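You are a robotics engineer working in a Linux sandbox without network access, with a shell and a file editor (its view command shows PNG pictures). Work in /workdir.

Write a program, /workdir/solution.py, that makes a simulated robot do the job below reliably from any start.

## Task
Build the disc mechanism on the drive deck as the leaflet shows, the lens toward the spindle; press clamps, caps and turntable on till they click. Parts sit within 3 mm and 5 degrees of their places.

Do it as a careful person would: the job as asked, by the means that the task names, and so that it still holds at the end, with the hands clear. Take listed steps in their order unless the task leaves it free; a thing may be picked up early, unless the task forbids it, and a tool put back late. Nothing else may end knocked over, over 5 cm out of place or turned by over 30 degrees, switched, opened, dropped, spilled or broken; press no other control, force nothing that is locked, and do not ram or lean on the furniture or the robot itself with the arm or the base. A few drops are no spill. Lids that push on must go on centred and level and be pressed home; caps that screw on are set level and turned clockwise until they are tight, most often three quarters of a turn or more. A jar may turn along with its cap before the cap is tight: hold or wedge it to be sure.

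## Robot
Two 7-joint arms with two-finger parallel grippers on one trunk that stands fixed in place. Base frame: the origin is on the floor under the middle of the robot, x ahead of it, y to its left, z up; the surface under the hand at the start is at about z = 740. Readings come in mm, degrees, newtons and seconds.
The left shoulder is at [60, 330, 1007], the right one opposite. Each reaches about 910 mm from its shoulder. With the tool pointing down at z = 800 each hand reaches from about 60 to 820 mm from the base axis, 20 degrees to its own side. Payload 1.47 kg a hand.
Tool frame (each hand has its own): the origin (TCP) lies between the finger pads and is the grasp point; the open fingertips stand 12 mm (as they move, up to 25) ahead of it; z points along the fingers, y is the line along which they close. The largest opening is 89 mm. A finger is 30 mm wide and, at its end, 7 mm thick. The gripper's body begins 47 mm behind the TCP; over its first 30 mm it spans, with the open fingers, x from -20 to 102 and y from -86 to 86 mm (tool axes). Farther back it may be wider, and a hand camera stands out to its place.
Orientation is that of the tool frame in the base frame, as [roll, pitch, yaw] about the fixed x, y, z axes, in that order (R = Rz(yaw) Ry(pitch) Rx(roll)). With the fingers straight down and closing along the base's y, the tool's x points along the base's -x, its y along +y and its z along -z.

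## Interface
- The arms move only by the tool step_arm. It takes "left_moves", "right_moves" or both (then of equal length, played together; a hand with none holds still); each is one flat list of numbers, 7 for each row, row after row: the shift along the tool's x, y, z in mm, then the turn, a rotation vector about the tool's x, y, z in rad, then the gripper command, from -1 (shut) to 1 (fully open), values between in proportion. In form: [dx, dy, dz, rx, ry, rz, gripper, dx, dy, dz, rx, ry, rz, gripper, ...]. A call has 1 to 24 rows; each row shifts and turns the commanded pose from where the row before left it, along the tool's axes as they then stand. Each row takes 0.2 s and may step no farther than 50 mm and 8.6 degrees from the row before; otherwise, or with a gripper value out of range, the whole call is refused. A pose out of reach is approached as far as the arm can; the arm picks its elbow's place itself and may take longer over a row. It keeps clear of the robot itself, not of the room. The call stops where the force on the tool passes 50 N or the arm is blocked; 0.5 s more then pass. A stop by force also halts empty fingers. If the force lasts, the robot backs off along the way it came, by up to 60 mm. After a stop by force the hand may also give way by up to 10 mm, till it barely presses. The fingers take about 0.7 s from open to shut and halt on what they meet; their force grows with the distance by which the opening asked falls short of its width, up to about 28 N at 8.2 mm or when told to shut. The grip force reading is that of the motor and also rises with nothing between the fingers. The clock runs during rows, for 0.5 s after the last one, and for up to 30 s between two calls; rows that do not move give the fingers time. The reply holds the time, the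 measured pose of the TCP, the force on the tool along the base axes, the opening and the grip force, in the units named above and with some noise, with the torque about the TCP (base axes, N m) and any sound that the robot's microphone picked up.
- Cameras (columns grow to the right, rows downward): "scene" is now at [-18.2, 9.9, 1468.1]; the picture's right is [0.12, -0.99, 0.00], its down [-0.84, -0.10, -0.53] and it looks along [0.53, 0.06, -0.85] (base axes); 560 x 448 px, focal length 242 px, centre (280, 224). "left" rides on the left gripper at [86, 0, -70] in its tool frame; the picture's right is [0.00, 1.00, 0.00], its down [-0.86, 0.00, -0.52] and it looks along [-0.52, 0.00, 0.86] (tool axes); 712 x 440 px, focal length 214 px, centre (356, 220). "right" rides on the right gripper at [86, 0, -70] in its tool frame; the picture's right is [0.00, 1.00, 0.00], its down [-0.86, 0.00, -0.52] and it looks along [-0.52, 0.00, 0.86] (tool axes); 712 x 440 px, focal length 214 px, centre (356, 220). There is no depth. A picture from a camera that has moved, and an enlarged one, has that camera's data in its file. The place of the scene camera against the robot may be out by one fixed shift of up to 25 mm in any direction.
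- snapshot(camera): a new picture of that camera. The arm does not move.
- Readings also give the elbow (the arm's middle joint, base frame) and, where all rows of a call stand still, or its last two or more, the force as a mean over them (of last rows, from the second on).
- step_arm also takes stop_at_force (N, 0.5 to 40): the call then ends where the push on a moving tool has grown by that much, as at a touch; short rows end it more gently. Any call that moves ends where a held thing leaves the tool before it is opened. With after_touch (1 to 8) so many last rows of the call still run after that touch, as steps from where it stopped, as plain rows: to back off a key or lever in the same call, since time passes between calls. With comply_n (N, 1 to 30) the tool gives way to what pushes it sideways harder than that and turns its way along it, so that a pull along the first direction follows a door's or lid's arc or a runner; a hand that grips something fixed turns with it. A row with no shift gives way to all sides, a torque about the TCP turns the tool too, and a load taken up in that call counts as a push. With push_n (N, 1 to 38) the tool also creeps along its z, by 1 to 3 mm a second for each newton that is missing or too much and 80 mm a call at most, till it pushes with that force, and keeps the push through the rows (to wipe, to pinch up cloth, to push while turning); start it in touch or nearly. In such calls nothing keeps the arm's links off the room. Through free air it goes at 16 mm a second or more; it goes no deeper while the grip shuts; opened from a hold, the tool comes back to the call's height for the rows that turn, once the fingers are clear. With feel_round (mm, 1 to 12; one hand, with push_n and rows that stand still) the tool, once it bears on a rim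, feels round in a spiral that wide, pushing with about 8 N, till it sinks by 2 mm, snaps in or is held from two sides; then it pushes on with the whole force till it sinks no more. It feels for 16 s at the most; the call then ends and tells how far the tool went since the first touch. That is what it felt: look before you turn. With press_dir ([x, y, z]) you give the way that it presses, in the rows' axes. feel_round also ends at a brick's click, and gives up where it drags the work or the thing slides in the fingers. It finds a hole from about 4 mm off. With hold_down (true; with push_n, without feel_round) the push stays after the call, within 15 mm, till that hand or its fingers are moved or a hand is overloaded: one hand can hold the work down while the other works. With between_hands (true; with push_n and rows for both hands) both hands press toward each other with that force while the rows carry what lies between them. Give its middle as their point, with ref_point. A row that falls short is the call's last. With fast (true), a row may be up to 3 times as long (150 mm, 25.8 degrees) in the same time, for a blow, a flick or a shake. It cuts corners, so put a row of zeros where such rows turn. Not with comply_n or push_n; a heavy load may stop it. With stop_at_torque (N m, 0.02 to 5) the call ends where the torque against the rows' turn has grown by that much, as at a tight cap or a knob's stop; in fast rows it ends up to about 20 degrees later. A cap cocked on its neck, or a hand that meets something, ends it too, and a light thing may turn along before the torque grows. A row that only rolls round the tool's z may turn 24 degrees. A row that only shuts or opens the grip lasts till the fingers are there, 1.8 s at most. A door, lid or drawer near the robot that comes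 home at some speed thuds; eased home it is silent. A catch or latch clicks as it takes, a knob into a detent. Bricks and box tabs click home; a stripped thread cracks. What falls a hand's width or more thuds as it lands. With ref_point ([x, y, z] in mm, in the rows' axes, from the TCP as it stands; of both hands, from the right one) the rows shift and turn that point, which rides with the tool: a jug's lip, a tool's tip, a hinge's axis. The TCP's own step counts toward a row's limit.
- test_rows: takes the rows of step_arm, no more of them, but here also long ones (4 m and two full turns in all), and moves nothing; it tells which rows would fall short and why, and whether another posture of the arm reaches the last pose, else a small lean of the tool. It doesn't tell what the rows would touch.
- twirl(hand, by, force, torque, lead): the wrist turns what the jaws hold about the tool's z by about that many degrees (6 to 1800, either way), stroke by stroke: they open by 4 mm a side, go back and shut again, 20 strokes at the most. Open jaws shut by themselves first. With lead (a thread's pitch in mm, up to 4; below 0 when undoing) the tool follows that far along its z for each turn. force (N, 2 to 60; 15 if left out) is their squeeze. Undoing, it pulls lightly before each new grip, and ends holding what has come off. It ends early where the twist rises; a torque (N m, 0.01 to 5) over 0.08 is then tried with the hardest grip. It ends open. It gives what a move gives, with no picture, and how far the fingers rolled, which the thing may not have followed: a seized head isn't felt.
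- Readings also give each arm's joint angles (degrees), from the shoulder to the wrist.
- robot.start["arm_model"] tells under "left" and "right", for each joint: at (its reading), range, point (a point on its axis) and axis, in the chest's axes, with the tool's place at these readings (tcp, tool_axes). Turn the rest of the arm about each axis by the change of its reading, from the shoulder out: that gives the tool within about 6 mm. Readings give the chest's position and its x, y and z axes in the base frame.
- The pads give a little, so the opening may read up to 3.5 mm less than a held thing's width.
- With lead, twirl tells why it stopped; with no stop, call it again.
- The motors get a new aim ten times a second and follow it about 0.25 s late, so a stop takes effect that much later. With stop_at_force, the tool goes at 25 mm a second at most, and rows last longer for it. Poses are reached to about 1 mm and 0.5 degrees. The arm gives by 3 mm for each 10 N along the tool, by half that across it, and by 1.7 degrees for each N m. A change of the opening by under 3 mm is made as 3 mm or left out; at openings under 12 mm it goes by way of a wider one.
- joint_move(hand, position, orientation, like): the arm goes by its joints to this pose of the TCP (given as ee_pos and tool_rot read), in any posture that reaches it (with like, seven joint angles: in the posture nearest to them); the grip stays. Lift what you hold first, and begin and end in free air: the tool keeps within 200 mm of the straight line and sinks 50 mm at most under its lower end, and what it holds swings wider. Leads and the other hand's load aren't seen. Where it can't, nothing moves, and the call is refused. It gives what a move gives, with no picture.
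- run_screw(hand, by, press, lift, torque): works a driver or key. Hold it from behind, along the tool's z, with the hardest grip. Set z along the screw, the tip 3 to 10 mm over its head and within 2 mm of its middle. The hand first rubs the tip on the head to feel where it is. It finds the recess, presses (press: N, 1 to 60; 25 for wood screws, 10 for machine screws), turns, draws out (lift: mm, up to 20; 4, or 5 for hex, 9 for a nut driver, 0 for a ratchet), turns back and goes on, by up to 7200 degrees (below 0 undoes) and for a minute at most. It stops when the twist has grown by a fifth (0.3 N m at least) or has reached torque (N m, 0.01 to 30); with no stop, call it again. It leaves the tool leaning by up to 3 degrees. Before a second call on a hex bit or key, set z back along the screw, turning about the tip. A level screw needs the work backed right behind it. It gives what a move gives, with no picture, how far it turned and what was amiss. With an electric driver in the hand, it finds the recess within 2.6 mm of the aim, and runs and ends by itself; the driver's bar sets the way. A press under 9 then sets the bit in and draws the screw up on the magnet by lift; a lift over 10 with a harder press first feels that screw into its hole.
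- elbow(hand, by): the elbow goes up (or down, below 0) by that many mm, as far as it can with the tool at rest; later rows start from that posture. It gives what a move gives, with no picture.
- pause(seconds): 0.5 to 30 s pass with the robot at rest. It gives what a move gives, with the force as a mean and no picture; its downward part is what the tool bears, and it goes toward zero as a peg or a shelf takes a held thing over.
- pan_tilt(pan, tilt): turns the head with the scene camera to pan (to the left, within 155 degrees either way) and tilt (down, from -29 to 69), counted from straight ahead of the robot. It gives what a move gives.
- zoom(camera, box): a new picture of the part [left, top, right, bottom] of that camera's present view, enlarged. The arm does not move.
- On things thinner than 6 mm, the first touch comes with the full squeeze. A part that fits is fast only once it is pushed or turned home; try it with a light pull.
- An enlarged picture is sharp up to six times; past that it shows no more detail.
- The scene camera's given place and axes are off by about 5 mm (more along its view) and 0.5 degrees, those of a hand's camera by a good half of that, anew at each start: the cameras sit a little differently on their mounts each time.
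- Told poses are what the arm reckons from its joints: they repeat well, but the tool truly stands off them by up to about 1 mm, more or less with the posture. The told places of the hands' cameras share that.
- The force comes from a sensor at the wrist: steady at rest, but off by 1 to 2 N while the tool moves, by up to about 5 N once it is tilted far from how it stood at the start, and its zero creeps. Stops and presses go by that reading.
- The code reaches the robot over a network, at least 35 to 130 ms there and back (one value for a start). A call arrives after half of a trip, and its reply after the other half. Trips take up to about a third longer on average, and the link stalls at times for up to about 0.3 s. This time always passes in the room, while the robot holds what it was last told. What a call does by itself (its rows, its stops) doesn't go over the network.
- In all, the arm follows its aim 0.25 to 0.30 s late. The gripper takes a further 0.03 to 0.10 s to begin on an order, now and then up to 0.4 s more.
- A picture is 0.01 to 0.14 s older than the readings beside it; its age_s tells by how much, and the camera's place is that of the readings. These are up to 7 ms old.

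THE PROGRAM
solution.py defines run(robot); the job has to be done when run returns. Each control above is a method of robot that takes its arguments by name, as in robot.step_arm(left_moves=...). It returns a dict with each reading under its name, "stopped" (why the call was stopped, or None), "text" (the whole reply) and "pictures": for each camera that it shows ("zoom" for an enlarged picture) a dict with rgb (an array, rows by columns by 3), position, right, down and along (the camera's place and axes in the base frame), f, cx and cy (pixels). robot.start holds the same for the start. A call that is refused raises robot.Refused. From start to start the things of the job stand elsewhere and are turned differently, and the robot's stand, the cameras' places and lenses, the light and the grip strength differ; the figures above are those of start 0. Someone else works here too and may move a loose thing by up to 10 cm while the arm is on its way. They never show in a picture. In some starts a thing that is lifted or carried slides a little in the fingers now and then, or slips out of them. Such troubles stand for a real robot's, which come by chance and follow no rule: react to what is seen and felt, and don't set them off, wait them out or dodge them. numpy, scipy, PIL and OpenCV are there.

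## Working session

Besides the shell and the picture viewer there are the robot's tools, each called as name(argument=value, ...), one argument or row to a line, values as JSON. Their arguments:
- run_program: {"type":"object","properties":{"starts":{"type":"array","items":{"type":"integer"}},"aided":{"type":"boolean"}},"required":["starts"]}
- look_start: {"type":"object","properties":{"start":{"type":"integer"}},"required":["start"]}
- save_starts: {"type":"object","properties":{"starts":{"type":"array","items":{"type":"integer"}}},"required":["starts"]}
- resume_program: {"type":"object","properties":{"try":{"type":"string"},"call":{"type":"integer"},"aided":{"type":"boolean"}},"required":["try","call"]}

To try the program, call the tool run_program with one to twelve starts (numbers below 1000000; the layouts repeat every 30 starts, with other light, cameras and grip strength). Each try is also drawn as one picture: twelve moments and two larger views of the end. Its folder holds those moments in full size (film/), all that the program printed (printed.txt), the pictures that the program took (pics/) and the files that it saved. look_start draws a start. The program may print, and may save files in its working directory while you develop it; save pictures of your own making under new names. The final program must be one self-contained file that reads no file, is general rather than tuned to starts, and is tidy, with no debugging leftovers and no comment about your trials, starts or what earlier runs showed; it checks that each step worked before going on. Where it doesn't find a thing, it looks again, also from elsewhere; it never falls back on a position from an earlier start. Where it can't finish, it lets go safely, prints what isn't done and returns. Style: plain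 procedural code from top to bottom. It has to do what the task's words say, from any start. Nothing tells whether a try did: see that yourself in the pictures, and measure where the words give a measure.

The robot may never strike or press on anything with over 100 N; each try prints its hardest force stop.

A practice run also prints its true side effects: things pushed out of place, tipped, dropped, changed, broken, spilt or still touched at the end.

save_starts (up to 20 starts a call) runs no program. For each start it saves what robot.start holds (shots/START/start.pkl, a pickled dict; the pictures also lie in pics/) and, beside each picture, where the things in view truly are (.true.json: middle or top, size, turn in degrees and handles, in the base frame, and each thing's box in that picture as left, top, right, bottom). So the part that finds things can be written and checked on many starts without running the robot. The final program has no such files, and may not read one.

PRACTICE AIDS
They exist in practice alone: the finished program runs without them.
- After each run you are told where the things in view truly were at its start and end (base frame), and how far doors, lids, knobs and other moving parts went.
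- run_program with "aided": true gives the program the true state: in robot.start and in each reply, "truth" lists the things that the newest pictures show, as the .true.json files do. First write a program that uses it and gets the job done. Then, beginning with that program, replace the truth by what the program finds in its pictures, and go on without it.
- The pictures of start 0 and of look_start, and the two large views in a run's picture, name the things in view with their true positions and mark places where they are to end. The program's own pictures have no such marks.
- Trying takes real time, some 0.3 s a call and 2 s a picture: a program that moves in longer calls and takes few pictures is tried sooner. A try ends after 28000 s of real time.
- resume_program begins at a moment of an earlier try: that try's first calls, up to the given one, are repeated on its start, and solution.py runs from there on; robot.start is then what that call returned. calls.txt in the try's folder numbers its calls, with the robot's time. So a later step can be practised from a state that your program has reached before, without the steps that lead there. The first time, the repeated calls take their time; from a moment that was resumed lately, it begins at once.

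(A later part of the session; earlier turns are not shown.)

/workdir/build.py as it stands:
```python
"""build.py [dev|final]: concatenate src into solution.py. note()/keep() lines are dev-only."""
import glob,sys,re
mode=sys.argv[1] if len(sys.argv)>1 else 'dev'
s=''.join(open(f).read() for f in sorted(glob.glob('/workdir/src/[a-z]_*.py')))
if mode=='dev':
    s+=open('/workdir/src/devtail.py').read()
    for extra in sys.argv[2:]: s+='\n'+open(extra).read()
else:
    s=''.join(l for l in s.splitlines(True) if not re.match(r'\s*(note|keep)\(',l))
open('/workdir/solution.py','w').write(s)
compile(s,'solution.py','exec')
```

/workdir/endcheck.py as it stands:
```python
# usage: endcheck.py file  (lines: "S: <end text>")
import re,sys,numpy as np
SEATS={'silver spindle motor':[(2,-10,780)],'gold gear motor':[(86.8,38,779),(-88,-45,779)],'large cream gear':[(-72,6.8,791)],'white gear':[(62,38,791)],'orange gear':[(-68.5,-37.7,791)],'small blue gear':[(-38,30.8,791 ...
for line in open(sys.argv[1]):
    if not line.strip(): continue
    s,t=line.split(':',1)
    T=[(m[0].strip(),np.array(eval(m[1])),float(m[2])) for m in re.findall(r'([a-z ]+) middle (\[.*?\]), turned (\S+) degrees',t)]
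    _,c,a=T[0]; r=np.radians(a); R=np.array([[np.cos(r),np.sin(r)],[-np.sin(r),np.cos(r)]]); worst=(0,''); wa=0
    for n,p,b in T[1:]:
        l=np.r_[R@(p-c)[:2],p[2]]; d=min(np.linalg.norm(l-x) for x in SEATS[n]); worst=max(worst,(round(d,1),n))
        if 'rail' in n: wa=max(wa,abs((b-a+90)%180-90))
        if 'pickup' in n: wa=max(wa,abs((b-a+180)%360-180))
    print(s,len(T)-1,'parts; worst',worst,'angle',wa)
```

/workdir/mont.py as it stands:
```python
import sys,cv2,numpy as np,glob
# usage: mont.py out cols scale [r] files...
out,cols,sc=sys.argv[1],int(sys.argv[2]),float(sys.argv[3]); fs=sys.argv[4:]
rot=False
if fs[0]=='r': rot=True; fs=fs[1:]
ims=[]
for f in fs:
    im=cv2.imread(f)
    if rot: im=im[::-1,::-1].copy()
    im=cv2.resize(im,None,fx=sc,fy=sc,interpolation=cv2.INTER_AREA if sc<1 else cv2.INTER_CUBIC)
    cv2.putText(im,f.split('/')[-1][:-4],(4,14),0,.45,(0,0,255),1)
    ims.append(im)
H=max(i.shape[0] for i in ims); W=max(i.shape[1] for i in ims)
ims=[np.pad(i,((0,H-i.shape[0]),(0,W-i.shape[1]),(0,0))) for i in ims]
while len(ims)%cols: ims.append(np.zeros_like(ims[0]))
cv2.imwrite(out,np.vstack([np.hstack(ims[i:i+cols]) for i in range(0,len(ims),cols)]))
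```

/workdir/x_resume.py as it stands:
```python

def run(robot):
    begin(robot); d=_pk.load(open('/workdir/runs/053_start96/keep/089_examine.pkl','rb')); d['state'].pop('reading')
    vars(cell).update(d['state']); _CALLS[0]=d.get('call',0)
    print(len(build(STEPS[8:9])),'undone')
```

```bash
cd /workdir && grep -n "^# -----" solution.py; sed -n '/^# -.* handling/,$p' solution.py | head -520
```

```text
23:# ---------------------------------------------------------------- poses
81:# ---------------------------------------------------------------- shapes
186:# ---------------------------------------------------------------- the things of the job
329:# ---------------------------------------------------------------- fitting models to pictures
477:# ---------------------------------------------------------------- the arms
630:# ---------------------------------------------------------------- keeping clear
814:# ---------------------------------------------------------------- looking
1073:# ---------------------------------------------------------------- finding the parts
1474:# ---------------------------------------------------------------- choosing grips
1723:# ---------------------------------------------------------------- handling the parts
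2065:# ---------------------------------------------------------------- the job
# ---------------------------------------------------------------- handling the parts

SLIDES = [(0, 0, 0), (0, 4, 0), (0, 8, 0), (0, -4, 0), (4, 0, 0), (-4, 0, 0), (8, 0, 0), (-8, 0, 0),
          (0, 0, 12), (0, 0, -12), (0, 0, 25), (0, 0, -25)]  # how a part may have moved in the fingers: x, z and pitch


def still_held(hand):
    arm = cell.arms[hand]
    return max(arm.width - 4.5, 0.7) < finger_gap(hand) < arm.width + 3


def feel_round(hand):
    """Push straight down, feeling round for the seat, and ease off again."""
    arm = cell.arms[hand]
    play(hand, [arm.aim] * 5, push_n=12, press_dir=(-arm.aim[2, :3]).tolist(), feel_round=4)
    reached = tool_pose(hand)
    arm.aim = raised(reached, -GIVE * tool_force(hand)[2])
    move(hand, reached)


def press(hand, most):
    """Press straight down, harder and harder up to this force or till it clicks, and ease off again."""
    arm, start = cell.arms[hand], tool_pose(hand)
    for _ in range(14):
        force = tool_force(hand)
        if cell.clicked or force[2] > most - 1 or np.linalg.norm(offset(tool_pose(hand), start)[:3]) > 5:
            break
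        play(hand, [pose(GIVE * np.r_[force[:2] / 2, -min(7, most - force[2])]) @ arm.aim] * 2)
    move(hand, tool_pose(hand))


def let_go(hand, gap, back):
    """Open the fingers and draw them away along this direction."""
    arm = cell.arms[hand]
    set_opening(hand, gap)
    arm.holds = None
    move(hand, pose(32 * back) @ arm.aim, 10)
    arm.aim = tool_pose(hand)


def bear_on_ground(hand, width, unloaded):
    """Set the open fingertips on the ground, to get as much as can be of a low part between them."""
    arm = cell.arms[hand]
    move(hand, arm.aim @ shift(z=max(0, tip_ahead(width) - tip_ahead(arm.opening))))
    for _ in range(8):
        if tool_force(hand)[2] - unloaded < (5 if width == RAIL_WIDTH else 1):
            move(hand, arm.aim @ shift(z=0.8))


def take(part, plan):
    """Come down on the part, grip it and lift it. Tells whether it is in the fingers."""
    hand, arm, model = plan.hand, cell.arms[plan.hand], SHAPES[part.kind]
    set_opening(hand, plan.opening)
    if not travel(hand, part.frame @ plan.tool @ shift(z=-30)):
        return False
    hold_still()
    view = look(hand, middle_of(part.kind, part.frame), model.radius + 8)
    frame, support = fit([view], model, part.frame, FROM_NEAR, (part.frame, firmness((1.5, 1.5, 0.05), 0.3)))
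    if support < 0.3 - 0.04 * len(part.failed):
        return False
    part.frame = pose(frame[:3, 3], part.frame[:3, :3])
    goal = part.frame @ plan.tool
    settle(hand, goal @ shift(z=-20))
    unloaded = tool_force(hand)[2]
    creep(hand, arm.aim @ shift(z=20), 4)
    if place(inverse(tool_pose(hand)), goal[:3, 3])[2] > 1.8:
        move(hand, arm.aim @ shift(z=-30))
        return False
    if over_ground(place(goal, finger_points(plan.width)) - Z) < 0:
        bear_on_ground(hand, plan.width, unloaded)
    set_opening(hand, max(plan.width - 1, LEAST_GAP))  # meets the part gently
    set_opening(hand, 0)
    arm.grip = pose(place(inverse(tool_pose(hand)), goal[:3, 3]) * [1, 0, 1]) @ inverse(plan.tool)
    arm.holds, arm.width, arm.taken_at = part, plan.width, goal
    part.lifted |= still_held(hand)
    if not still_held(hand) and part.failed:
        write_off(part)
    elif still_held(hand) and move(hand, raised(arm.aim, 26), 7) and still_held(hand):
        return True
    let_go(hand, plan.opening, -goal[:3, 2])
    return False


def set_down(hand, part, tools):
    """Set the held part down from one of these tool poses, or else where it was taken. Tells whether one worked."""
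    arm = cell.arms[hand]
    for tool in tools[:4] + [arm.taken_at]:
        if travel(hand, raised(tool, 15)):
            move(hand, raised(tool, -3), 3, stop_at_force=3)
        if not still_held(hand) or np.linalg.norm(offset(tool_pose(hand), tool)[:3]) < 8:
            break
    else:
        move(hand, raised(arm.aim, TABLE_Z - arm.aim[2, 3]), 5, stop_at_force=3)
    move(hand, raised(arm.aim, 0.7))
    part.frame = landed(part.kind, tool_pose(hand) @ arm.grip)
    let_go(hand, drop_gap(arm.width), Z)
    return tool is not arm.taken_at


def sight_rail(hand, part):
    """Measure how far a pinched rail stands out toward the camera; its grooves centre it sideways."""
    arm = cell.arms[hand]
    near = int(arm.grip[0, 2] > 0)
    if place(arm.grip, RAIL_ENDS[near])[0] > 26:
        off, plain = rail_ends(look(hand, part.frame[:3, 3], 55), part.frame)
        if plain[near] > 0.4 and abs(off[near, 2]) < 9:
            arm.grip, part.frame = arm.grip @ shift(z=off[near, 2]), part.frame @ shift(z=off[near, 2])


def sight_in_hand(hand, part):
    """Measure how the part sits in the fingers, where it may have slid. Tells whether it was made out."""
    arm, model, tool = cell.arms[hand], SHAPES[part.kind], tool_pose(hand)
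    part.frame = tool @ arm.grip
    if part.kind == 'rail':  # too thin and shiny for a fit of its edges
        sight_rail(hand, part)
        return True
    view = look(hand, middle_of(part.kind, part.frame), model.radius + 12)
    pad = shift(z=tip_ahead(arm.width) - 4)
    found = []
    for x, z, pitch in SLIDES:
        guess = tool @ shift(x, 0, z) @ pad @ turn(Y, pitch) @ inverse(pad) @ arm.grip
        frame, support = fit([view], model, guess, known=(guess, firmness((2, 0.5, 0.5), (0.1, 2, 0.1), tool[:3, :3])))
        found.append((frame, support - 0.08 * bool(found)))
    frame, support = max(found, key=lambda entry: entry[1])
    if support > 0.2:
        arm.grip, part.frame = inverse(tool) @ frame, frame
    return support > 0.2


def sight_deck(hand, point):
    """Look at the deck, closest round the point, and follow its drift. Gives the views and its pose there, or None."""
    middle = place(cell.deck, 20 * Z)
    views = [look(hand, point, 55), look(hand, middle, 125)]
    deck, support = deck_in_views(views, cell.deck)
    if support < 0.55:
        guesses = [cell.deck @ turn(Z, degrees) for degrees in range(-5, 6)]
        rough = best_slide([charted(views[1], middle, 190, 0.8)], DECK, guesses, 20)[1]
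        deck, support = max((deck, support), deck_in_views(views, rough), key=lambda entry: entry[1])
    cell.deck_seen = support > 0.45
    if cell.deck_seen:
        put_deck(deck)
    return views, deck if cell.deck_seen else None


def line_up(hand, part, home, entry):
    """Bring the held part just over its place on the deck. Gives the tool's pose with the part home, or None."""
    arm = cell.arms[hand]
    hold_still()
    if not still_held(hand) or not sight_in_hand(hand, part):
        return None
    deck = sight_deck(hand, place(cell.deck, home[:3, 3]))[1]
    if deck is None:
        return None
    held = release_pose(home, arm.width) @ inverse(arm.grip)
    if angle(held[:3, 2], -Z) > 28 or finger_room(cell.deck @ held, (arm.width,), part)[0] < -0.7:
        return None
    return deck @ held if settle(hand, raised(deck @ held, entry + 2.5)) else None


def lower(hand, goal, entry):
    """Lower the held part onto its seat, feeling round where it stands on a rim. Tells whether it is down."""
    arm, kind = cell.arms[hand], cell.arms[hand].holds.kind

    def height():
        return tool_pose(hand)[2, 3] - goal[2, 3]

    creep(hand, raised(arm.aim, -height() - 2), min(entry + 2, 7))
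    if height() > (2.6 if kind in CLICKS else 1.5) and still_held(hand) and kind != 'rail':
        feel_round(hand)
    return height() < (2 if kind == 'rail' else 3) and np.linalg.norm(offset(tool_pose(hand), goal)[:2]) < 4.5


def sits(hand, part, home):
    """Look whether the part sits in its place on the deck, and not on top of it."""
    hold_still()
    views, deck = sight_deck(hand, place(cell.deck, home[:3, 3]))
    if deck is None:
        return False
    if part.kind == 'rail':
        return rail_lies(views[0], deck @ home)
    guesses = [raised(deck @ home, height) for height in (0, 3, 6)]
    found = [fit(views, SHAPES[part.kind], guess, FROM_NEAR, (guess, firmness(0.5, 1))) for guess in guesses]
    frame, support = found[0]
    error = offset(frame, deck @ home)
    higher = any(share > support + 0.05 and np.linalg.norm(offset(rival, frame)[:3]) > 2 for rival, share in found)
    in_place = np.linalg.norm(error[:3]) < 2.3 and np.linalg.norm(error[3:]) < np.radians(3)
    right_way_round = part.kind != 'pickup' or likeness(views, part.kind, frame) > 0.25
    return support > 0.35 and in_place and right_way_round and not higher


def press_on_top(hand, part):
    """Press the part home with the tips of the shut fingers, harder and harder till it clicks."""
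    top = place(part.frame, SHAPES[part.kind].high * Z)
    tools = [pose(top) @ turn(Z, heading(cell.arms[hand].aim) + 180 + degrees) @ over_origin(0, 0, aside, pitch)
             for aside, pitch in ((0, 0), (-14, 12)) for degrees in sorted(range(-150, 181, 30), key=abs)]
    for hand, tool in product((hand, other(hand)), tools):
        free = strain(hand, tool, part) < np.inf and finger_room(tool, (0,), part)[0] > 1
        if free and travel(hand, raised(tool, 10)):
            set_opening(hand, 0)
            settle(hand, raised(tool, 8))
            move(hand, raised(cell.arms[hand].aim, -10), 3, stop_at_force=5)
            press(hand, 44)
            let_go(hand, 0, Z)
            return


def set_in(hand, part, home, entry):
    """Carry the held part to its place, lower it, press it if it clicks, and let go. Tells whether it sits."""
    arm = cell.arms[hand]
    if not travel(hand, raised(cell.deck @ release_pose(home, arm.width), entry + 10) @ inverse(arm.grip)):
        return False
    for _ in range(3):
        goal = line_up(hand, part, home, entry)
        if goal is None:
            return False
        if lower(hand, goal, entry) or cell.clicked:
            break
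        move(hand, raised(arm.aim, goal[2, 3] + entry + 10 - arm.aim[2, 3]), 5)
    else:
        return False
    if part.kind in CLICKS and still_held(hand) and not cell.clicked:
        press(hand, 18)
    in_place = still_held(hand)
    let_go(hand, release_gap(arm.width), Z)
    part.frame = cell.deck @ home
    if part.kind not in CLICKS:
        return sits(hand, part, home)
    if in_place and not cell.clicked:
        press_on_top(hand, part)
    return cell.clicked


def carry(part, plan, seat, entry):
    """Take the part by this plan, to its seat or to a better place. Tells whether it sits."""
    hand, arm, tried = plan.hand, cell.arms[plan.hand], (plan.hand, part.frame @ plan.tool)
    spots = best_spots(hand, part, inverse(plan.tool), plan.width, seat) if plan.home is None else None
    if spots == [] or not take(part, plan):
        part.failed.append(tried)
        return False
    if plan.home is not None:
        if set_in(hand, part, plan.home, entry):
            part.seat = plan.home
            return True
        part.failed.append(tried)
    else:
        part.turnings.append((plan.width, angle(part.frame[:3, 2], Z)))
    if arm.holds and still_held(hand):
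        if not set_down(hand, part, spots or best_spots(hand, part, arm.grip, arm.width, seat)) and spots:
            part.failed.append(tried)
    elif arm.holds:
        print(f'The {part.kind} slipped out of the fingers; looking for it.')
        part.frame, arm.holds = landed(part.kind, tool_pose(hand) @ arm.grip), None
    if on_deck(middle_of(part.kind, part.frame) + 25 * Z) and not on_deck(middle_of(part.kind, part.frame)):
        part.frame = raised(part.frame, 25)
    return False


def found_home(part, seat):
    """The pose in which the part, as just seen, sits in the seat, after a press if it needs one; else None."""
    hand, local = min(HANDS, key=lambda hand: cell.arms[hand].parked), inverse(cell.deck) @ part.frame
    loose, axes = 3 if part.kind in CLICKS else 1, (1, 2) if part.kind in ('clamp', 'pickup') else (2,)

    def miss(home):
        turned = max(angle(local[:3, axis], home[:3, axis]) for axis in axes)
        away = offset(local, home)
        return max(np.linalg.norm(away[:2]) / 2, away[2] / (1.4 * loose), turned / (3 * loose))

    home = min(seat_poses(part.kind, seat), key=miss)
    if part.kind not in CLICKS:
        return home if miss(home) < 1 or miss(home) < 2 and sits(hand, part, home) else None
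    if miss(home) < 1 and not cell.clicked:
        press_on_top(hand, part)
    return home if miss(home) < 1 and cell.clicked else None


def loose_neighbours(part):
    """The loose parts close to this one, the nearest first."""
    def apart(neighbour):
        return room_for(place(part.frame, SHAPES[part.kind].points), [(SHAPES[neighbour.kind], neighbour.frame)], 60)

    loose = [each for each in cell.parts if each is not part and each.seat is None and each.frame is not None]
    return sorted((each for each in loose if apart(each) < 45), key=apart)


def overhangs(neighbour, part):
    """Whether lifting the part would tip the neighbour over."""
    lifts = [inverse(neighbour.frame) @ raised(part.frame, height) for height in range(24)]
    apart = np.array([distances(SHAPES[neighbour.kind], place(lift, SHAPES[part.kind].points)) for lift in lifts])
    return ((apart[0] > 0) & (apart.min(0) < -1.2)).any()


def move_aside(hand, part):
    """Set a part that is in the way down on a free place."""
    plan = choose_grip(part, part.frame, None) if examine(hand, part, cell.arms[hand].aim) else None
    if plan:
        carry(part, plan, None, 0)


def next_part(kind):
    """The loose part of this kind to go for: one that lies on the deck, or else one that has given little trouble."""
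    def rank(part):
        return (1, 0) if part.frame is None else (-int(on_deck(middle_of(kind, part.frame))), len(part.failed) // 4)
    return min((part for part in cell.parts if part.kind == kind and part.seat is None), key=rank)


def assemble(kind, seat, entry):
    """Find a part of this kind and put it in its seat, trying anew after a mishap. Tells whether it sits."""
    cell.clicked, cell.seatings, clearings = False, {}, 0
    for attempt in range(24):
        if not cell.deck_seen and not get_bearings():
            return False
        part = next_part(kind)
        if part.frame is None:
            search_for(HANDS[0], part)
        if part.frame is None:
            return False
        position, plan = middle_of(kind, part.frame), choose_grip(part, part.frame, seat)
        hand, facing = (plan.hand, part.frame @ plan.tool) if plan else (HANDS[int(position[1] < 0)], DOWN)
        if attempt % 4 == 3:
            identify(views_round(hand, position), True)
        if part.frame is not None and not examine(hand, part, facing):
            write_off(part)
        if part.frame is None:
            part.missed_at = position if part.missed_at is None else part.missed_at
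            search_for(hand, part)
            continue
        part.missed_at = None
        if np.linalg.norm(middle_of(kind, part.frame) - position) > 20:  # seen only at the pictures' edge
            continue
        part.seat = found_home(part, seat)
        if part.seat is not None:
            return True
        plan = choose_grip(part, part.frame, seat)
        in_the_way = [each for each in loose_neighbours(part) if not plan or clearings < 3 and overhangs(each, part)]
        if in_the_way:
            move_aside(hand, in_the_way[clearings // 2 % len(in_the_way)])
            clearings += 1
        elif plan and carry(part, plan, seat, entry):
            return True
    return False


# ---------------------------------------------------------------- the job

def begin(robot):
    cell.robot, cell.reading, cell.clicked = robot, robot.start, False
    cell.mat, cell.deck, cell.leaflet, cell.deck_seen = None, None, None, False
    cell.arms, cell.seatings = {}, {}
    cell.blanks, cell.leads = {kind: [] for kind in SHAPES}, {kind: [] for kind in SHAPES}
    cell.parts = [SimpleNamespace(kind=kind, frame=None, seat=None, lifted=False, missed_at=None, faint=0,
                                  failed=[], turnings=[]) for kind, _, _ in STEPS]
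    chest = pose(robot.start['chest position'], np.array(robot.start['chest axes']).T)
    for hand in HANDS:
        model = robot.start['arm_model'][hand]
        cell.arms[hand] = SimpleNamespace(
            chest=chest, joints=np.radians(model['at']), points=np.array(model['point']),
            axes=unit(np.array(model['axis'])), tool=pose(model['tcp'], np.array(model['tool_axes']).T),
            opening=FULL_GAP, parked=False, holds=None, grip=None, width=0, taken_at=None,
            sag=0.0, mount=np.eye(4), sightings=[], white=np.ones(3))
        cell.arms[hand].aim = tool_pose(hand)


def both_views():
    hold_still()
    return [hand_view(hand, cell.robot.snapshot(camera=hand)['pictures'][hand]) for hand in HANDS]


def get_bearings():
    """Find mat, leaflet and deck, looking again from further out till each hand has made out the deck."""
    views = both_views()
    scene = make_view(cell.robot.snapshot(camera='scene')['pictures']['scene'])
    if cell.mat is None:
        find_mat(views, scene)
    for outward in (0, 12, -12):
        for hand in HANDS[::-1]:
            rise_clear(hand)
            gain_room(hand)
            swing_clear(hand, READY + outward * np.array([0, 1, 0, -1, 0, 0, 1]))
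            cell.arms[hand].parked = False
        views += both_views()
        if find_mat(views, scene):
            find_leaflet(views)
            find_deck(views)
            cell.deck_seen = any([study_deck(hand) for hand in HANDS])
        if cell.deck_seen:
            break
    return cell.deck_seen


def feel_height(hand):
    """Touch the deck's bare top lightly, to learn how far the tool truly stands under its told height."""
    arm, standing = cell.arms[hand], over_origin(0, LEAST_GAP, 0, 0)
    tool = min((cell.deck @ BARE_SPOT @ turn(Z, degrees) @ standing for degrees in (0, 30, 180, 210)),
               key=lambda tool: strain(hand, tool, None))
    set_opening(hand, LEAST_GAP)
    if not within_reach(hand, tool) or not travel(hand, raised(tool, 10)):
        return
    unloaded = tool_force(hand)[2]
    for _ in range(12):
        move(hand, raised(arm.aim, -1.6))
        if tool_force(hand)[2] - unloaded > 4:
            arm.sag = tool_pose(hand)[2, 3] - tool[2, 3]
            arm.chest, arm.aim = raised(arm.chest, -arm.sag), raised(arm.aim, -arm.sag)
            break
    move(hand, raised(arm.aim, 70))


def survey():
    """Look the table over with both hands, to place mat and leaflet exactly and to find the parts."""
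    views = []
    for hand in HANDS[::-1]:
        feel_height(hand)
        views += [hiding(view, [(DECK_BLOCK, cell.deck)]) for view in sweep(hand)]
    cell.mat = fit(views, MAT_TOP, cell.mat, (6, 4, 3, 2, 1.5, 1, 0.7), lying_flat(cell.mat))[0]
    fit_leaflet(views, cell.leaflet)
    identify(views, False)


def build(steps):
    """Do the steps in their order. Gives those that are left undone."""
    for index, (kind, seat, entry) in enumerate(steps):
        try:
            done = assemble(kind, seat, entry)
        except cell.robot.Refused as refusal:
            print('A call was refused:', refusal)
            done = False
        if not done:
            return steps[index:]
    return []


def still_sits(part):
    """Look, from several sides if need be, whether the part is still in its seat."""
    for hand in sorted(HANDS, key=lambda hand: cell.arms[hand].parked):
        for tool in viewpoints(hand, part.frame[:3, 3], 160, 40)[::3]:
            if travel(hand, tool) and sits(hand, part, part.seat):
                return True
    return False


def check_pickup():
    """The pickup lies loose on its rails: put it back if later steps have shifted it. Gives what is left undone."""
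    pickup = next(part for part in cell.parts if part.kind == 'pickup')
    if still_sits(pickup):
        return []
    pickup.seat = None
    return build([step for step in STEPS if step[0] == 'pickup'])


def run(robot):
    begin(robot)
    undone = STEPS
    if get_bearings():
        survey()
        undone = build(STEPS) or check_pickup()
    for hand in HANDS:
        if cell.arms[hand].holds:
            set_down(hand, cell.arms[hand].holds, [])
        park(hand)
    print('Not fitted: ' + ', '.join(kind for kind, _, _ in undone) if undone else 'The mechanism is built.')
```

run_program(
  starts=[210,211,212,213,214,215,216,217,218,219],
)

```text
start 210: the program ran to its end; ended at 986 s after 769 calls; force stops 0; side effects: none; picture: runs/058_start210/film.png
truly, at the start (base frame, mm): drive deck middle [452.0, -7.0, 777.0], turned -176.0 degrees; silver spindle motor middle [332.0, -168.0, 760.0], turned 139.0 degrees; gold gear motor middle [425.0, -299.0, 759.0], turned -1.0 degrees; gold gear motor middle [495.0, -317.0, 759.0], turned -176.0 degrees; large cream gear middle [499.0, 245.0, 755.0], turned -89.0 degrees; white gear middle [354.0, 262.0, 755.0], turned -66.0 degrees; orange gear middle [502.0, 432.0, 755.0], turned 30.0 degrees; small blue gear middle [508.0, 321.0, 755.0], turned -22.0 degrees; steel guide rail middle [461.0, -164.0, 750.0], turned 29.0 degrees; steel guide rail middle [595.0, -158.0, 750.0], turned -55.0 degrees; laser pickup middle [320.0, -266.0, 757.0], turned -180.0 degrees; red gear cap middle [420.0, 493.0, 746.0], turned 26.0 degrees; red gear cap middle [436.0, 237.0, 754.0], turned 11.0 degrees; green rail clamp middle [514.0, -233.0, 752.0], turned 129.0 degrees; green rail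 clamp middle [491.0, -281.0, 752.0], turned 117.0 degrees; black turntable middle [290.0, 327.0, 752.0], turned 64.0 degrees
truly, at the end (base frame, mm): drive deck middle [453.0, -7.0, 777.0], turned -176.0 degrees; silver spindle motor middle [450.0, 2.0, 780.0], turned 111.0 degrees; gold gear motor middle [537.0, 44.0, 779.0], turned 33.0 degrees; gold gear motor middle [369.0, -51.0, 779.0], turned -156.0 degrees; large cream gear middle [525.0, -9.0, 791.0], turned -114.0 degrees; white gear middle [394.0, -50.0, 791.0], turned -62.0 degrees; orange gear middle [518.0, 35.0, 791.0], turned 36.0 degrees; small blue gear middle [493.0, -35.0, 791.0], turned 13.0 degrees; steel guide rail middle [387.0, 18.0, 780.0], turned 4.0 degrees; steel guide rail middle [390.0, -22.0, 780.0], turned 4.0 degrees; laser pickup middle [388.0, -3.0, 783.0], turned -176.0 degrees; red gear cap middle [394.0, -50.0, 805.0], turned -59.0 degrees; red gear cap middle [525.0, -9.0, 805.0], turned -15.0 degrees; green rail clamp middle [354.0, -5.0, 789.0], turned 4.0 degrees; green rail clamp middle [422.0, 0.0, 789.0], turned 4.0 degrees; black turntable middle [450.0, 2.0, 791.0], turned -37.0 degrees
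The mechanism is built.

start 211: the program ran to its end; ended at 914 s after 752 calls; force stops 0; side effects: none; picture: runs/058_start211/film.png
truly, at the start (base frame, mm): drive deck middle [535.0, 37.0, 777.0], turned -11.0 degrees; silver spindle motor middle [459.0, -156.0, 760.0], turned 27.0 degrees; gold gear motor middle [695.0, -318.0, 759.0], turned -9.0 degrees; gold gear motor middle [577.0, -191.0, 759.0], turned 148.0 degrees; large cream gear middle [397.0, 427.0, 747.0], turned -155.0 degrees; white gear middle [435.0, 226.0, 755.0], turned -36.0 degrees; orange gear middle [355.0, 291.0, 755.0], turned 111.0 degrees; small blue gear middle [480.0, 455.0, 747.0], turned 159.0 degrees; steel guide rail middle [638.0, -385.0, 747.0], turned -99.0 degrees; steel guide rail middle [755.0, -226.0, 750.0], turned 28.0 degrees; laser pickup middle [522.0, -265.0, 757.0], turned 43.0 degrees; red gear cap middle [368.0, 233.0, 754.0], turned 154.0 degrees; red gear cap middle [543.0, 191.0, 754.0], turned -21.0 degrees; green rail clamp middle [541.0, -345.0, 752.0], turned -36.0 degrees; green rail clamp middle [620.0, -132.0, 752.0], turned 148.0 degrees; black turntable middle [594.0, 338.0, 755.0], turned 2.0 degrees
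truly, at the end (base frame, mm): drive deck middle [535.0, 37.0, 777.0], turned -11.0 degrees; silver spindle motor middle [535.0, 27.0, 780.0], turned -14.0 degrees; gold gear motor middle [628.0, 58.0, 779.0], turned -50.0 degrees; gold gear motor middle [441.0, 10.0, 779.0], turned 152.0 degrees; large cream gear middle [466.0, 57.0, 791.0], turned 151.0 degrees; white gear middle [603.0, 63.0, 791.0], turned -48.0 degrees; orange gear middle [461.0, 13.0, 791.0], turned 116.0 degrees; small blue gear middle [504.0, 75.0, 791.0], turned 163.0 degrees; steel guide rail middle [593.0, -4.0, 780.0], turned -11.0 degrees; steel guide rail middle [600.0, 35.0, 780.0], turned 169.0 degrees; laser pickup middle [596.0, 16.0, 783.0], turned -11.0 degrees; red gear cap middle [603.0, 63.0, 805.0], turned 141.0 degrees; red gear cap middle [466.0, 57.0, 805.0], turned -47.0 degrees; green rail clamp middle [563.0, 22.0, 789.0], turned -11.0 degrees; green rail clamp middle [630.0, 9.0, 789.0], turned 169.0 degrees; black turntable middle [535.0, 27.0, 791.0], turned -22.0 degrees
The mechanism is built.

start 212: the program ran to its end; ended at 1043 s after 842 calls; force stops 0; side effects: none; picture: runs/058_start212/film.png
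truly, at the start (base frame, mm): drive deck middle [577.0, 49.0, 777.0], turned 100.0 degrees; silver spindle motor middle [501.0, -205.0, 760.0], turned -129.0 degrees; gold gear motor middle [489.0, -380.0, 755.0], turned 143.0 degrees; gold gear motor middle [453.0, -254.0, 759.0], turned 21.0 degrees; large cream gear middle [463.0, 199.0, 755.0], turned 155.0 degrees; white gear middle [312.0, 36.0, 753.0], turned -161.0 degrees; orange gear middle [338.0, 370.0, 755.0], turned -142.0 degrees; small blue gear middle [311.0, 265.0, 755.0], turned -152.0 degrees; steel guide rail middle [526.0, -140.0, 750.0], turned 46.0 degrees; steel guide rail middle [655.0, -258.0, 750.0], turned 78.0 degrees; laser pickup middle [406.0, -189.0, 757.0], turned -70.0 degrees; red gear cap middle [502.0, 373.0, 754.0], turned -144.0 degrees; red gear cap middle [322.0, 184.0, 754.0], turned 156.0 degrees; green rail clamp middle [431.0, -326.0, 752.0], turned -98.0 degrees; green rail clamp middle [572.0, -295.0, 752.0], turned -6.0 degrees; black turntable middle [431.0, 397.0, 753.0], turned 51.0 degrees
truly, at the end (base frame, mm): drive deck middle [577.0, 49.0, 777.0], turned 100.0 degrees; silver spindle motor middle [587.0, 52.0, 780.0], turned -43.0 degrees; gold gear motor middle [525.0, 128.0, 779.0], turned -150.0 degrees; gold gear motor middle [637.0, -30.0, 779.0], turned 31.0 degrees; large cream gear middle [583.0, -24.0, 791.0], turned 120.0 degrees; white gear middle [529.0, 104.0, 791.0], turned -136.0 degrees; orange gear middle [626.0, -12.0, 791.0], turned 137.0 degrees; small blue gear middle [554.0, 6.0, 791.0], turned -173.0 degrees; steel guide rail middle [556.0, 110.0, 780.0], turned 100.0 degrees; steel guide rail middle [596.0, 117.0, 780.0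], turned 100.0 degrees; laser pickup middle [576.0, 114.0, 783.0], turned 100.0 degrees; red gear cap middle [529.0, 103.0, 805.0], turned -164.0 degrees; red gear cap middle [583.0, -23.0, 805.0], turned 151.0 degrees; green rail clamp middle [582.0, 80.0, 789.0], turned -80.0 degrees; green rail clamp middle [570.0, 147.0, 789.0], turned 100.0 degrees; black turntable middle [587.0, 52.0, 791.0], turned -98.0 degrees
The mechanism is built.

start 213: the program ran to its end; ended at 1039 s after 837 calls; force stops 0; side effects: none; picture: runs/058_start213/film.png
truly, at the start (base frame, mm): drive deck middle [490.0, 187.0, 777.0], turned 5.0 degrees; silver spindle motor middle [483.0, -6.0, 760.0], turned -140.0 degrees; gold gear motor middle [558.0, 31.0, 759.0], turned 17.0 degrees; gold gear motor middle [382.0, -197.0, 755.0], turned -37.0 degrees; large cream gear middle [288.0, 554.0, 747.0], turned -53.0 degrees; white gear middle [468.0, 447.0, 755.0], turned -165.0 degrees; orange gear middle [346.0, 453.0, 755.0], turned -165.0 degrees; small blue gear middle [400.0, 481.0, 755.0], turned 80.0 degrees; steel guide rail middle [540.0, -239.0, 750.0], turned -18.0 degrees; steel guide rail middle [600.0, 1.0, 750.0], turned 98.0 degrees; laser pickup middle [459.0, 41.0, 757.0], turned -76.0 degrees; red gear cap middle [413.0, 424.0, 754.0], turned 161.0 degrees; red gear cap middle [281.0, 281.0, 746.0], turned 141.0 degrees; green rail clamp middle [427.0, -128.0, 752.0], turned 176.0 degrees; green rail clamp middle [406.0, 2.0, 752.0], turned 20.0 degrees; black turntable middle [391.0, 374.0, 755.0], turned 41.0 degrees
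truly, at the end (base frame, mm): drive deck middle [490.0, 186.0, 777.0], turned 5.0 degrees; silver spindle motor middle [493.0, 176.0, 780.0], turned -92.0 degrees; gold gear motor middle [407.0, 134.0, 779.0], turned 52.0 degrees; gold gear motor middle [574.0, 232.0, 779.0], turned 75.0 degrees; large cream gear middle [418.0, 187.0, 791.0], turned -124.0 degrees; white gear middle [548.0, 230.0, 791.0], turned 170.0 degrees; orange gear middle [425.0, 143.0, 791.0], turned -176.0 degrees; small blue gear middle [450.0, 214.0, 791.0], turned 85.0 degrees; steel guide rail middle [553.0, 202.0, 780.0], turned 5.0 degrees; steel guide rail middle [556.0, 162.0, 780.0], turned -175.0 degrees; laser pickup middle [555.0, 182.0, 783.0], turned 5.0 degrees; red gear cap middle [418.0, 187.0, 805.0], turned 122.0 degrees; red gear cap middle [549.0, 230.0, 805.0], turned 175.0 degrees; green rail clamp middle [589.0, 185.0, 789.0], turned -175.0 degrees; green rail clamp middle [521.0, 179.0, 789.0], turned 5.0 degrees; black turntable middle [493.0, 176.0, 791.0], turned 14.0 degrees
The mechanism is built.

start 214: the program ran to its end; ended at 928 s after 746 calls; force stops 0; side effects: none; picture: runs/058_start214/film.png
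truly, at the start (base frame, mm): drive deck middle [482.0, 95.0, 777.0], turned -3.0 degrees; silver spindle motor middle [422.0, -274.0, 760.0], turned 3.0 degrees; gold gear motor middle [363.0, -299.0, 759.0], turned -176.0 degrees; gold gear motor middle [533.0, -303.0, 759.0], turned -171.0 degrees; large cream gear middle [486.0, 241.0, 755.0], turned 152.0 degrees; white gear middle [389.0, 349.0, 755.0], turned -77.0 degrees; orange gear middle [391.0, 422.0, 755.0], turned 113.0 degrees; small blue gear middle [472.0, 419.0, 755.0], turned -77.0 degrees; steel guide rail middle [497.0, -35.0, 750.0], turned -161.0 degrees; steel guide rail middle [562.0, -40.0, 750.0], turned 162.0 degrees; laser pickup middle [419.0, -37.0, 757.0], turned -145.0 degrees; red gear cap middle [517.0, 434.0, 754.0], turned 2.0 degrees; red gear cap middle [312.0, 371.0, 754.0], turned 49.0 degrees; green rail clamp middle [430.0, -186.0, 752.0], turned -168.0 degrees; green rail clamp middle [475.0, -283.0, 752.0], turned 24.0 degrees; black turntable middle [318.0, 332.0, 755.0], turned 106.0 degrees
truly, at the end (base frame, mm): drive deck middle [482.0, 95.0, 777.0], turned -3.0 degrees; silver spindle motor middle [484.0, 84.0, 780.0], turned -15.0 degrees; gold gear motor middle [393.0, 54.0, 779.0], turned -119.0 degrees; gold gear motor middle [571.0, 129.0, 779.0], turned 157.0 degrees; large cream gear middle [410.0, 105.0, 791.0], turned 133.0 degrees; white gear middle [546.0, 130.0, 791.0], turned -93.0 degrees; orange gear middle [412.0, 60.0, 791.0], turned 111.0 degrees; small blue gear middle [446.0, 127.0, 791.0], turned -65.0 degrees; steel guide rail middle [545.0, 61.0, 780.0], turned 177.0 degrees; steel guide rail middle [546.0, 101.0, 780.0], turned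 177.0 degrees; laser pickup middle [546.0, 81.0, 783.0], turned -3.0 degrees; red gear cap middle [546.0, 130.0, 805.0], turned -33.0 degrees; red gear cap middle [411.0, 105.0, 805.0], turned -11.0 degrees; green rail clamp middle [512.0, 83.0, 789.0], turned 177.0 degrees; green rail clamp middle [580.0, 80.0, 789.0], turned -3.0 degrees; black turntable middle [484.0, 84.0, 791.0], turned 88.0 degrees
The mechanism is built.

start 215: the program ran to its end; ended at 1012 s after 797 calls; force stops 0; side effects: none; picture: runs/058_start215/film.png
truly, at the start (base frame, mm): drive deck middle [611.0, -72.0, 777.0], turned -94.0 degrees; silver spindle motor middle [494.0, -454.0, 756.0], turned 176.0 degrees; gold gear motor middle [434.0, -362.0, 759.0], turned 103.0 degrees; gold gear motor middle [595.0, -403.0, 759.0], turned 132.0 degrees; large cream gear middle [560.0, 194.0, 755.0], turned -68.0 degrees; white gear middle [489.0, 305.0, 755.0], turned 88.0 degrees; orange gear middle [481.0, -147.0, 755.0], turned -172.0 degrees; small blue gear middle [692.0, 269.0, 755.0], turned -169.0 degrees; steel guide rail middle [541.0, -444.0, 750.0], turned 86.0 degrees; steel guide rail middle [668.0, -382.0, 750.0], turned -128.0 degrees; laser pickup middle [450.0, -302.0, 757.0], turned 151.0 degrees; red gear cap middle [607.0, 120.0, 754.0], turned -45.0 degrees; red gear cap middle [585.0, 281.0, 754.0], turned 171.0 degrees; green rail clamp middle [571.0, -255.0, 752.0], turned 0.0 degrees; green rail clamp middle [389.0, -280.0, 744.0], turned -173.0 degrees; black turntable middle [571.0, 380.0, 747.0], turned 12.0 degrees
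truly, at the end (base frame, mm): drive deck middle [611.0, -72.0, 777.0], turned -94.0 degrees; silver spindle motor middle [601.0, -73.0, 780.0], turned -24.0 degrees; gold gear motor middle [643.0, -161.0, 779.0], turned 143.0 degrees; gold gear motor middle [574.0, 19.0, 779.0], turned -128.0 degrees; large cream gear middle [623.0, -1.0, 791.0], turned -88.0 degrees; white gear middle [644.0, -137.0, 791.0], turned 68.0 degrees; orange gear middle [579.0, -1.0, 791.0], turned 154.0 degrees; small blue gear middle [644.0, -37.0, 791.0], turned 142.0 degrees; steel guide rail middle [576.0, -134.0, 780.0], turned 86.0 degrees; steel guide rail middle [616.0, -136.0, 780.0], turned -95.0 degrees; laser pickup middle [597.0, -135.0, 783.0], turned -94.0 degrees; red gear cap middle [644.0, -137.0, 805.0], turned -64.0 degrees; red gear cap middle [624.0, -1.0, 805.0], turned 137.0 degrees; green rail clamp middle [594.0, -169.0, 789.0], turned -94.0 degrees; green rail clamp middle [599.0, -101.0, 789.0], turned -94.0 degrees; black turntable middle [601.0, -73.0, 791.0], turned -63.0 degrees
The mechanism is built.

start 216: the program ran to its end; ended at 912 s after 740 calls; force stops 0; side effects: none; picture: runs/058_start216/film.png
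truly, at the start (base frame, mm): drive deck middle [476.0, 24.0, 777.0], turned -3.0 degrees; silver spindle motor middle [340.0, -153.0, 760.0], turned 37.0 degrees; gold gear motor middle [291.0, -262.0, 759.0], turned 48.0 degrees; gold gear motor middle [320.0, -12.0, 759.0], turned 79.0 degrees; large cream gear middle [465.0, 426.0, 755.0], turned 179.0 degrees; white gear middle [300.0, 359.0, 755.0], turned -36.0 degrees; orange gear middle [493.0, 245.0, 755.0], turned -138.0 degrees; small blue gear middle [315.0, 434.0, 755.0], turned -134.0 degrees; steel guide rail middle [473.0, -194.0, 750.0], turned 92.0 degrees; steel guide rail middle [535.0, -280.0, 750.0], turned 34.0 degrees; laser pickup middle [421.0, -301.0, 757.0], turned 173.0 degrees; red gear cap middle [338.0, 478.0, 746.0], turned 84.0 degrees; red gear cap middle [333.0, 247.0, 754.0], turned 12.0 degrees; green rail clamp middle [271.0, -133.0, 752.0], turned -175.0 degrees; green rail clamp middle [407.0, -233.0, 752.0], turned -174.0 degrees; black turntable middle [274.0, -30.0, 755.0], turned 72.0 degrees
truly, at the end (base frame, mm): drive deck middle [477.0, 24.0, 777.0], turned -3.0 degrees; silver spindle motor middle [478.0, 13.0, 780.0], turned 95.0 degrees; gold gear motor middle [387.0, -16.0, 779.0], turned 119.0 degrees; gold gear motor middle [566.0, 56.0, 779.0], turned 106.0 degrees; large cream gear middle [405.0, 34.0, 791.0], turned 130.0 degrees; white gear middle [541.0, 58.0, 791.0], turned -69.0 degrees; orange gear middle [406.0, -10.0, 791.0], turned -110.0 degrees; small blue gear middle [440.0, 57.0, 791.0], turned -122.0 degrees; steel guide rail middle [539.0, -10.0, 780.0], turned 177.0 degrees; steel guide rail middle [541.0, 30.0, 780.0], turned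 177.0 degrees; laser pickup middle [540.0, 9.0, 783.0], turned -3.0 degrees; red gear cap middle [541.0, 58.0, 805.0], turned 22.0 degrees; red gear cap middle [405.0, 34.0, 806.0], turned -23.0 degrees; green rail clamp middle [506.0, 12.0, 789.0], turned -3.0 degrees; green rail clamp middle [574.0, 8.0, 789.0], turned 177.0 degrees; black turntable middle [478.0, 13.0, 791.0], turned 114.0 degrees
The mechanism is built.

start 217: the program ran to its end; ended at 1114 s after 618 calls; force stops 0; side effects: none; picture: runs/058_start217/film.png
truly, at the start (base frame, mm): drive deck middle [526.0, 37.0, 777.0], turned 96.0 degrees; silver spindle motor middle [390.0, -243.0, 760.0], turned 45.0 degrees; gold gear motor middle [508.0, -320.0, 759.0], turned -170.0 degrees; gold gear motor middle [471.0, -169.0, 759.0], turned -163.0 degrees; large cream gear middle [392.0, 436.0, 753.0], turned -31.0 degrees; white gear middle [503.0, 268.0, 755.0], turned 90.0 degrees; orange gear middle [397.0, 299.0, 755.0], turned -51.0 degrees; small blue gear middle [321.0, 110.0, 752.0], turned -21.0 degrees; steel guide rail middle [380.0, -82.0, 750.0], turned 121.0 degrees; steel guide rail middle [644.0, -286.0, 750.0], turned 96.0 degrees; laser pickup middle [422.0, -340.0, 756.0], turned -71.0 degrees; red gear cap middle [560.0, 367.0, 754.0], turned -123.0 degrees; red gear cap middle [447.0, 273.0, 754.0], turned -180.0 degrees; green rail clamp middle [561.0, -243.0, 752.0], turned -39.0 degrees; green rail clamp middle [364.0, -137.0, 752.0], turned -28.0 degrees; black turntable middle [322.0, 350.0, 755.0], turned 167.0 degrees
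truly, at the end (base frame, mm): drive deck middle [526.0, 37.0, 777.0], turned 96.0 degrees; silver spindle motor middle [536.0, 39.0, 780.0], turned 128.0 degrees; gold gear motor middle [479.0, 120.0, 779.0], turned -105.0 degrees; gold gear motor middle [579.0, -46.0, 779.0], turned -173.0 degrees; large cream gear middle [392.0, 436.0, 753.0], turned -31.0 degrees; white gear middle [503.0, 268.0, 755.0], turned 90.0 degrees; orange gear middle [397.0, 300.0, 755.0], turned -51.0 degrees; small blue gear middle [321.0, 110.0, 752.0], turned -21.0 degrees; steel guide rail middle [509.0, 100.0, 780.0], turned 96.0 degrees; steel guide rail middle [549.0, 104.0, 780.0], turned 96.0 degrees; laser pickup middle [529.0, 112.0, 781.0], turned 92.0 degrees; red gear cap middle [560.0, 367.0, 754.0], turned -123.0 degrees; red gear cap middle [447.0, 273.0, 754.0], turned -180.0 degrees; green rail clamp middle [526.0, 135.0, 789.0], turned -84.0 degrees; green rail clamp middle [533.0, 68.0, 789.0], turned -84.0 degrees; black turntable middle [322.0, 350.0, 755.0], turned 167.0 degrees
The pickup slipped out of the fingers; looking for it.
Not fitted: pickup, cream gear, orange gear, white gear, blue gear, cap, cap, turntable

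start 218: the program ran to its end; ended at 1053 s after 821 calls; force stops 0; side effects: none; picture: runs/058_start218/film.png
truly, at the start (base frame, mm): drive deck middle [436.0, 138.0, 777.0], turned 85.0 degrees; silver spindle motor middle [289.0, -298.0, 760.0], turned 7.0 degrees; gold gear motor middle [256.0, 59.0, 755.0], turned 48.0 degrees; gold gear motor middle [264.0, -253.0, 759.0], turned 164.0 degrees; large cream gear middle [365.0, 392.0, 755.0], turned 83.0 degrees; white gear middle [466.0, 410.0, 755.0], turned 59.0 degrees; orange gear middle [337.0, 336.0, 755.0], turned 84.0 degrees; small blue gear middle [504.0, 333.0, 755.0], turned 69.0 degrees; steel guide rail middle [330.0, -150.0, 750.0], turned 9.0 degrees; steel guide rail middle [520.0, -312.0, 750.0], turned -68.0 degrees; laser pickup middle [422.0, -286.0, 757.0], turned -38.0 degrees; red gear cap middle [539.0, 413.0, 754.0], turned -142.0 degrees; green rail clamp middle [265.0, -104.0, 752.0], turned -5.0 degrees; green rail clamp middle [332.0, -18.0, 752.0], turned 95.0 degrees; black turntable middle [295.0, 444.0, 755.0], turned -55.0 degrees; pale grey work mat middle [428.0, 60.0, 750.0], turned -93.0 degrees
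truly, at the end (base frame, mm): drive deck middle [433.0, 138.0, 777.0], turned 84.0 degrees; silver spindle motor middle [443.0, 138.0, 780.0], turned -14.0 degrees; gold gear motor middle [404.0, 228.0, 779.0], turned -124.0 degrees; gold gear motor middle [468.0, 45.0, 779.0], turned 157.0 degrees; large cream gear middle [418.0, 67.0, 791.0], turned 32.0 degrees; white gear middle [401.0, 203.0, 791.0], turned 38.0 degrees; orange gear middle [463.0, 66.0, 791.0], turned 18.0 degrees; small blue gear middle [398.0, 103.0, 791.0], turned 17.0 degrees; steel guide rail middle [469.0, 199.0, 780.0], turned -96.0 degrees; steel guide rail middle [429.0, 202.0, 780.0], turned -96.0 degrees; laser pickup middle [448.0, 200.0, 783.0], turned 84.0 degrees; red gear cap middle [401.0, 203.0, 805.0], turned 15.0 degrees; red gear cap middle [419.0, 67.0, 805.0], turned 167.0 degrees; green rail clamp middle [446.0, 166.0, 789.0], turned 85.0 degrees; green rail clamp middle [452.0, 234.0, 789.0], turned -96.0 degrees; black turntable middle [443.0, 138.0, 791.0], turned -165.0 degrees
The mechanism is built.

start 219: the program ran to its end; ended at 1057 s after 829 calls; force stops 0; side effects: none; picture: runs/058_start219/film.png
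truly, at the start (base frame, mm): drive deck middle [512.0, 1.0, 777.0], turned 1.0 degrees; silver spindle motor middle [430.0, -283.0, 760.0], turned 28.0 degrees; gold gear motor middle [408.0, -372.0, 759.0], turned 81.0 degrees; gold gear motor middle [287.0, -333.0, 759.0], turned -18.0 degrees; large cream gear middle [552.0, 149.0, 755.0], turned -99.0 degrees; white gear middle [399.0, 278.0, 755.0], turned -93.0 degrees; orange gear middle [553.0, 371.0, 747.0], turned 95.0 degrees; small blue gear middle [464.0, 192.0, 755.0], turned 77.0 degrees; steel guide rail middle [312.0, -112.0, 750.0], turned -35.0 degrees; steel guide rail middle [533.0, -287.0, 750.0], turned -96.0 degrees; laser pickup middle [471.0, -407.0, 757.0], turned -59.0 degrees; red gear cap middle [599.0, 306.0, 754.0], turned -114.0 degrees; red gear cap middle [434.0, 331.0, 754.0], turned 74.0 degrees; green rail clamp middle [472.0, -248.0, 752.0], turned 67.0 degrees; green rail clamp middle [336.0, -187.0, 752.0], turned 107.0 degrees; black turntable middle [598.0, 257.0, 755.0], turned -15.0 degrees
truly, at the end (base frame, mm): drive deck middle [512.0, 1.0, 777.0], turned 1.0 degrees; silver spindle motor middle [514.0, -9.0, 780.0], turned 28.0 degrees; gold gear motor middle [598.0, 40.0, 779.0], turned 52.0 degrees; gold gear motor middle [425.0, -46.0, 779.0], turned 58.0 degrees; large cream gear middle [440.0, 6.0, 791.0], turned -98.0 degrees; white gear middle [573.0, 40.0, 791.0], turned -91.0 degrees; orange gear middle [445.0, -38.0, 791.0], turned 110.0 degrees; small blue gear middle [474.0, 31.0, 791.0], turned 123.0 degrees; steel guide rail middle [576.0, 12.0, 780.0], turned -179.0 degrees; steel guide rail middle [577.0, -28.0, 780.0], turned 1.0 degrees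; laser pickup middle [577.0, -7.0, 783.0], turned 1.0 degrees; red gear cap middle [440.0, 6.0, 806.0], turned -158.0 degrees; red gear cap middle [573.0, 40.0, 805.0], turned 44.0 degrees; green rail clamp middle [610.0, -7.0, 789.0], turned 1.0 degrees; green rail clamp middle [542.0, -9.0, 789.0], turned 1.0 degrees; black turntable middle [514.0, -9.0, 791.0], turned -12.0 degrees
The mechanism is built.
```

```bash
cd /workdir; ls runs/058_start217/pics | grep png | tail -110 | tr '\n' ' '; tail -5 runs/058_start217/calls.txt; cat resume.py
```

```text
201_zoom.png 208_zoom.png 209_zoom.png 214_zoom.png 217_zoom.png 222_zoom.png 236_zoom.png 237_zoom.png 238_zoom.png 247_zoom.png 248_zoom.png 252_zoom.png 255_zoom.png 259_zoom.png 275_zoom.png 276_zoom.png 286_zoom.png 287_zoom.png 290_zoom.png 293_zoom.png 297_zoom.png 312_zoom.png 313_zoom.png 323_zoom.png 324_zoom.png 327_zoom.png 330_zoom.png 334_zoom.png 355_zoom.png 358_zoom.png 362_zoom.png 376_zoom.png 377_zoom.png 378_zoom.png 396_zoom.png 399_zoom.png 403_zoom.png 426_zoom.png 429_zoom.png 433_zoom.png 444_zoom.png 445_zoom.png 446_zoom.png 461_zoom.png 465_zoom.png 470_zoom.png 484_zoom.png 487_zoom.png 491_zoom.png 492_zoom.png 496_zoom.png 499_zoom.png 503_zoom.png 506_zoom.png 510_zoom.png 513_zoom.png 516_zoom.png 517_zoom.png 520_zoom.png 523_zoom.png 527_zoom.png 530_zoom.png 533_zoom.png 536_zoom.png 539_zoom.png 542_zoom.png 546_zoom.png 547_zoom.png 550_zoom.png 553_zoom.png 556_zoom.png 559_zoom.png 563_zoom.png 566_zoom.png 569_zoom.png 572_zoom.png 575_zoom.png 576_zoom.png 579_zoom.png 582_zoom.png 586_zoom.png 589_zoom.png 592_zoom.png 595_zoom.png 598_zoom.png 601_zoom.png 605_zoom.png 606_zoom.png 609_zoom.png 612_zoom.png 615_zoom.png 618_zoom.png 621_zoom.png 625_zoom.png 628_zoom.png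 631_zoom.png 634_zoom.png 635_zoom.png 638_zoom.png 641_zoom.png 645_zoom.png 648_zoom.png 651_zoom.png 654_zoom.png 657_zoom.png 660_zoom.png 663_zoom.png 664_zoom.png 667_zoom.png 671_zoom.png 613 1101.7 s step_arm
614 1102.8 s pause
615 1102.9 s zoom
616 1111.5 s step_arm
617 1114.1 s joint_move
"""resume.py RUN START STEPINDEX [extra.py]: build a solution that continues from the kept state before that step"""
import sys,subprocess
from devutil import *
n,s,i=map(int,sys.argv[1:4])
for f in keeps(n,s,'step'):
    d=pickle.load(open(f,'rb'))
    if sum(p.seat is not None for p in d['state']['parts'])==i: break
else: raise SystemExit('no such step')
open('x_resume.py','w').write(f'''
def restore_state(robot):
    begin(robot); d=_pk.load(open({f!r},'rb')); d['state'].pop('reading')
    for h in HANDS: d['state']['arms'][h]=SimpleNamespace(**{{**vars(cell.arms[h]),**vars(d['state']['arms'][h])}})
    d['state']['parts']=[SimpleNamespace(**{{**vars(a),**vars(b)}}) for a,b in zip(cell.parts,d['state']['parts'])]
    vars(cell).update(d['state']); _CALLS[0]=d.get('call',0)
def run(robot):
    restore_state(robot); print(len(build(STEPS[{i}:{os.environ.get('END','')}])),'undone')
''')
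subprocess.run(['python3','build.py','dev','x_resume.py']+sys.argv[4:]); print('try',os.path.basename(rdir(n,s)),'call',d.get('call'))
```

```bash
cd /workdir && P=runs/058_start217/pics; python3 mont.py v/a.png 3 0.6 $P/461_zoom.png $P/470_zoom.png $P/484_zoom.png $P/487_zoom.png $P/491_zoom.png $P/492_zoom.png $P/496_zoom.png $P/503_zoom.png $P/506_zoom.png $P/510_zoom.png $P/513_zoom.png $P/671_zoom.png; sed -n 425,470p runs/058_start217/calls.txt | tr '\n' ';'
```

```text
425 549.8 s pause;426 550.0 s zoom;427 550.9 s step_arm;428 553.1 s step_arm;429 554.4 s step_arm;430 555.6 s step_arm;431 557.1 s step_arm;432 558.4 s step_arm;433 561.0 s joint_move;434 564.9 s step_arm;435 567.6 s joint_move;436 570.4 s joint_move;437 572.3 s joint_move;438 573.4 s pause;439 573.5 s zoom;440 574.7 s step_arm;441 575.8 s pause;442 575.9 s zoom;443 583.5 s joint_move;444 585.0 s step_arm;445 586.0 s pause;446 586.1 s zoom;447 586.2 s zoom;448 617.3 s joint_move;449 618.4 s pause;450 618.5 s zoom;451 619.8 s step_arm;452 620.8 s pause;453 620.9 s zoom;454 652.3 s joint_move;455 653.4 s pause;456 653.5 s zoom;457 654.7 s step_arm;458 655.8 s pause;459 655.9 s zoom;460 688.6 s joint_move;461 689.9 s pause;462 690.0 s zoom;463 691.4 s step_arm;464 692.4 s pause;465 692.5 s zoom;466 706.4 s joint_move;467 707.5 s pause;468 707.6 s zoom;469 707.6 s zoom;470 719.4 s joint_move;
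```

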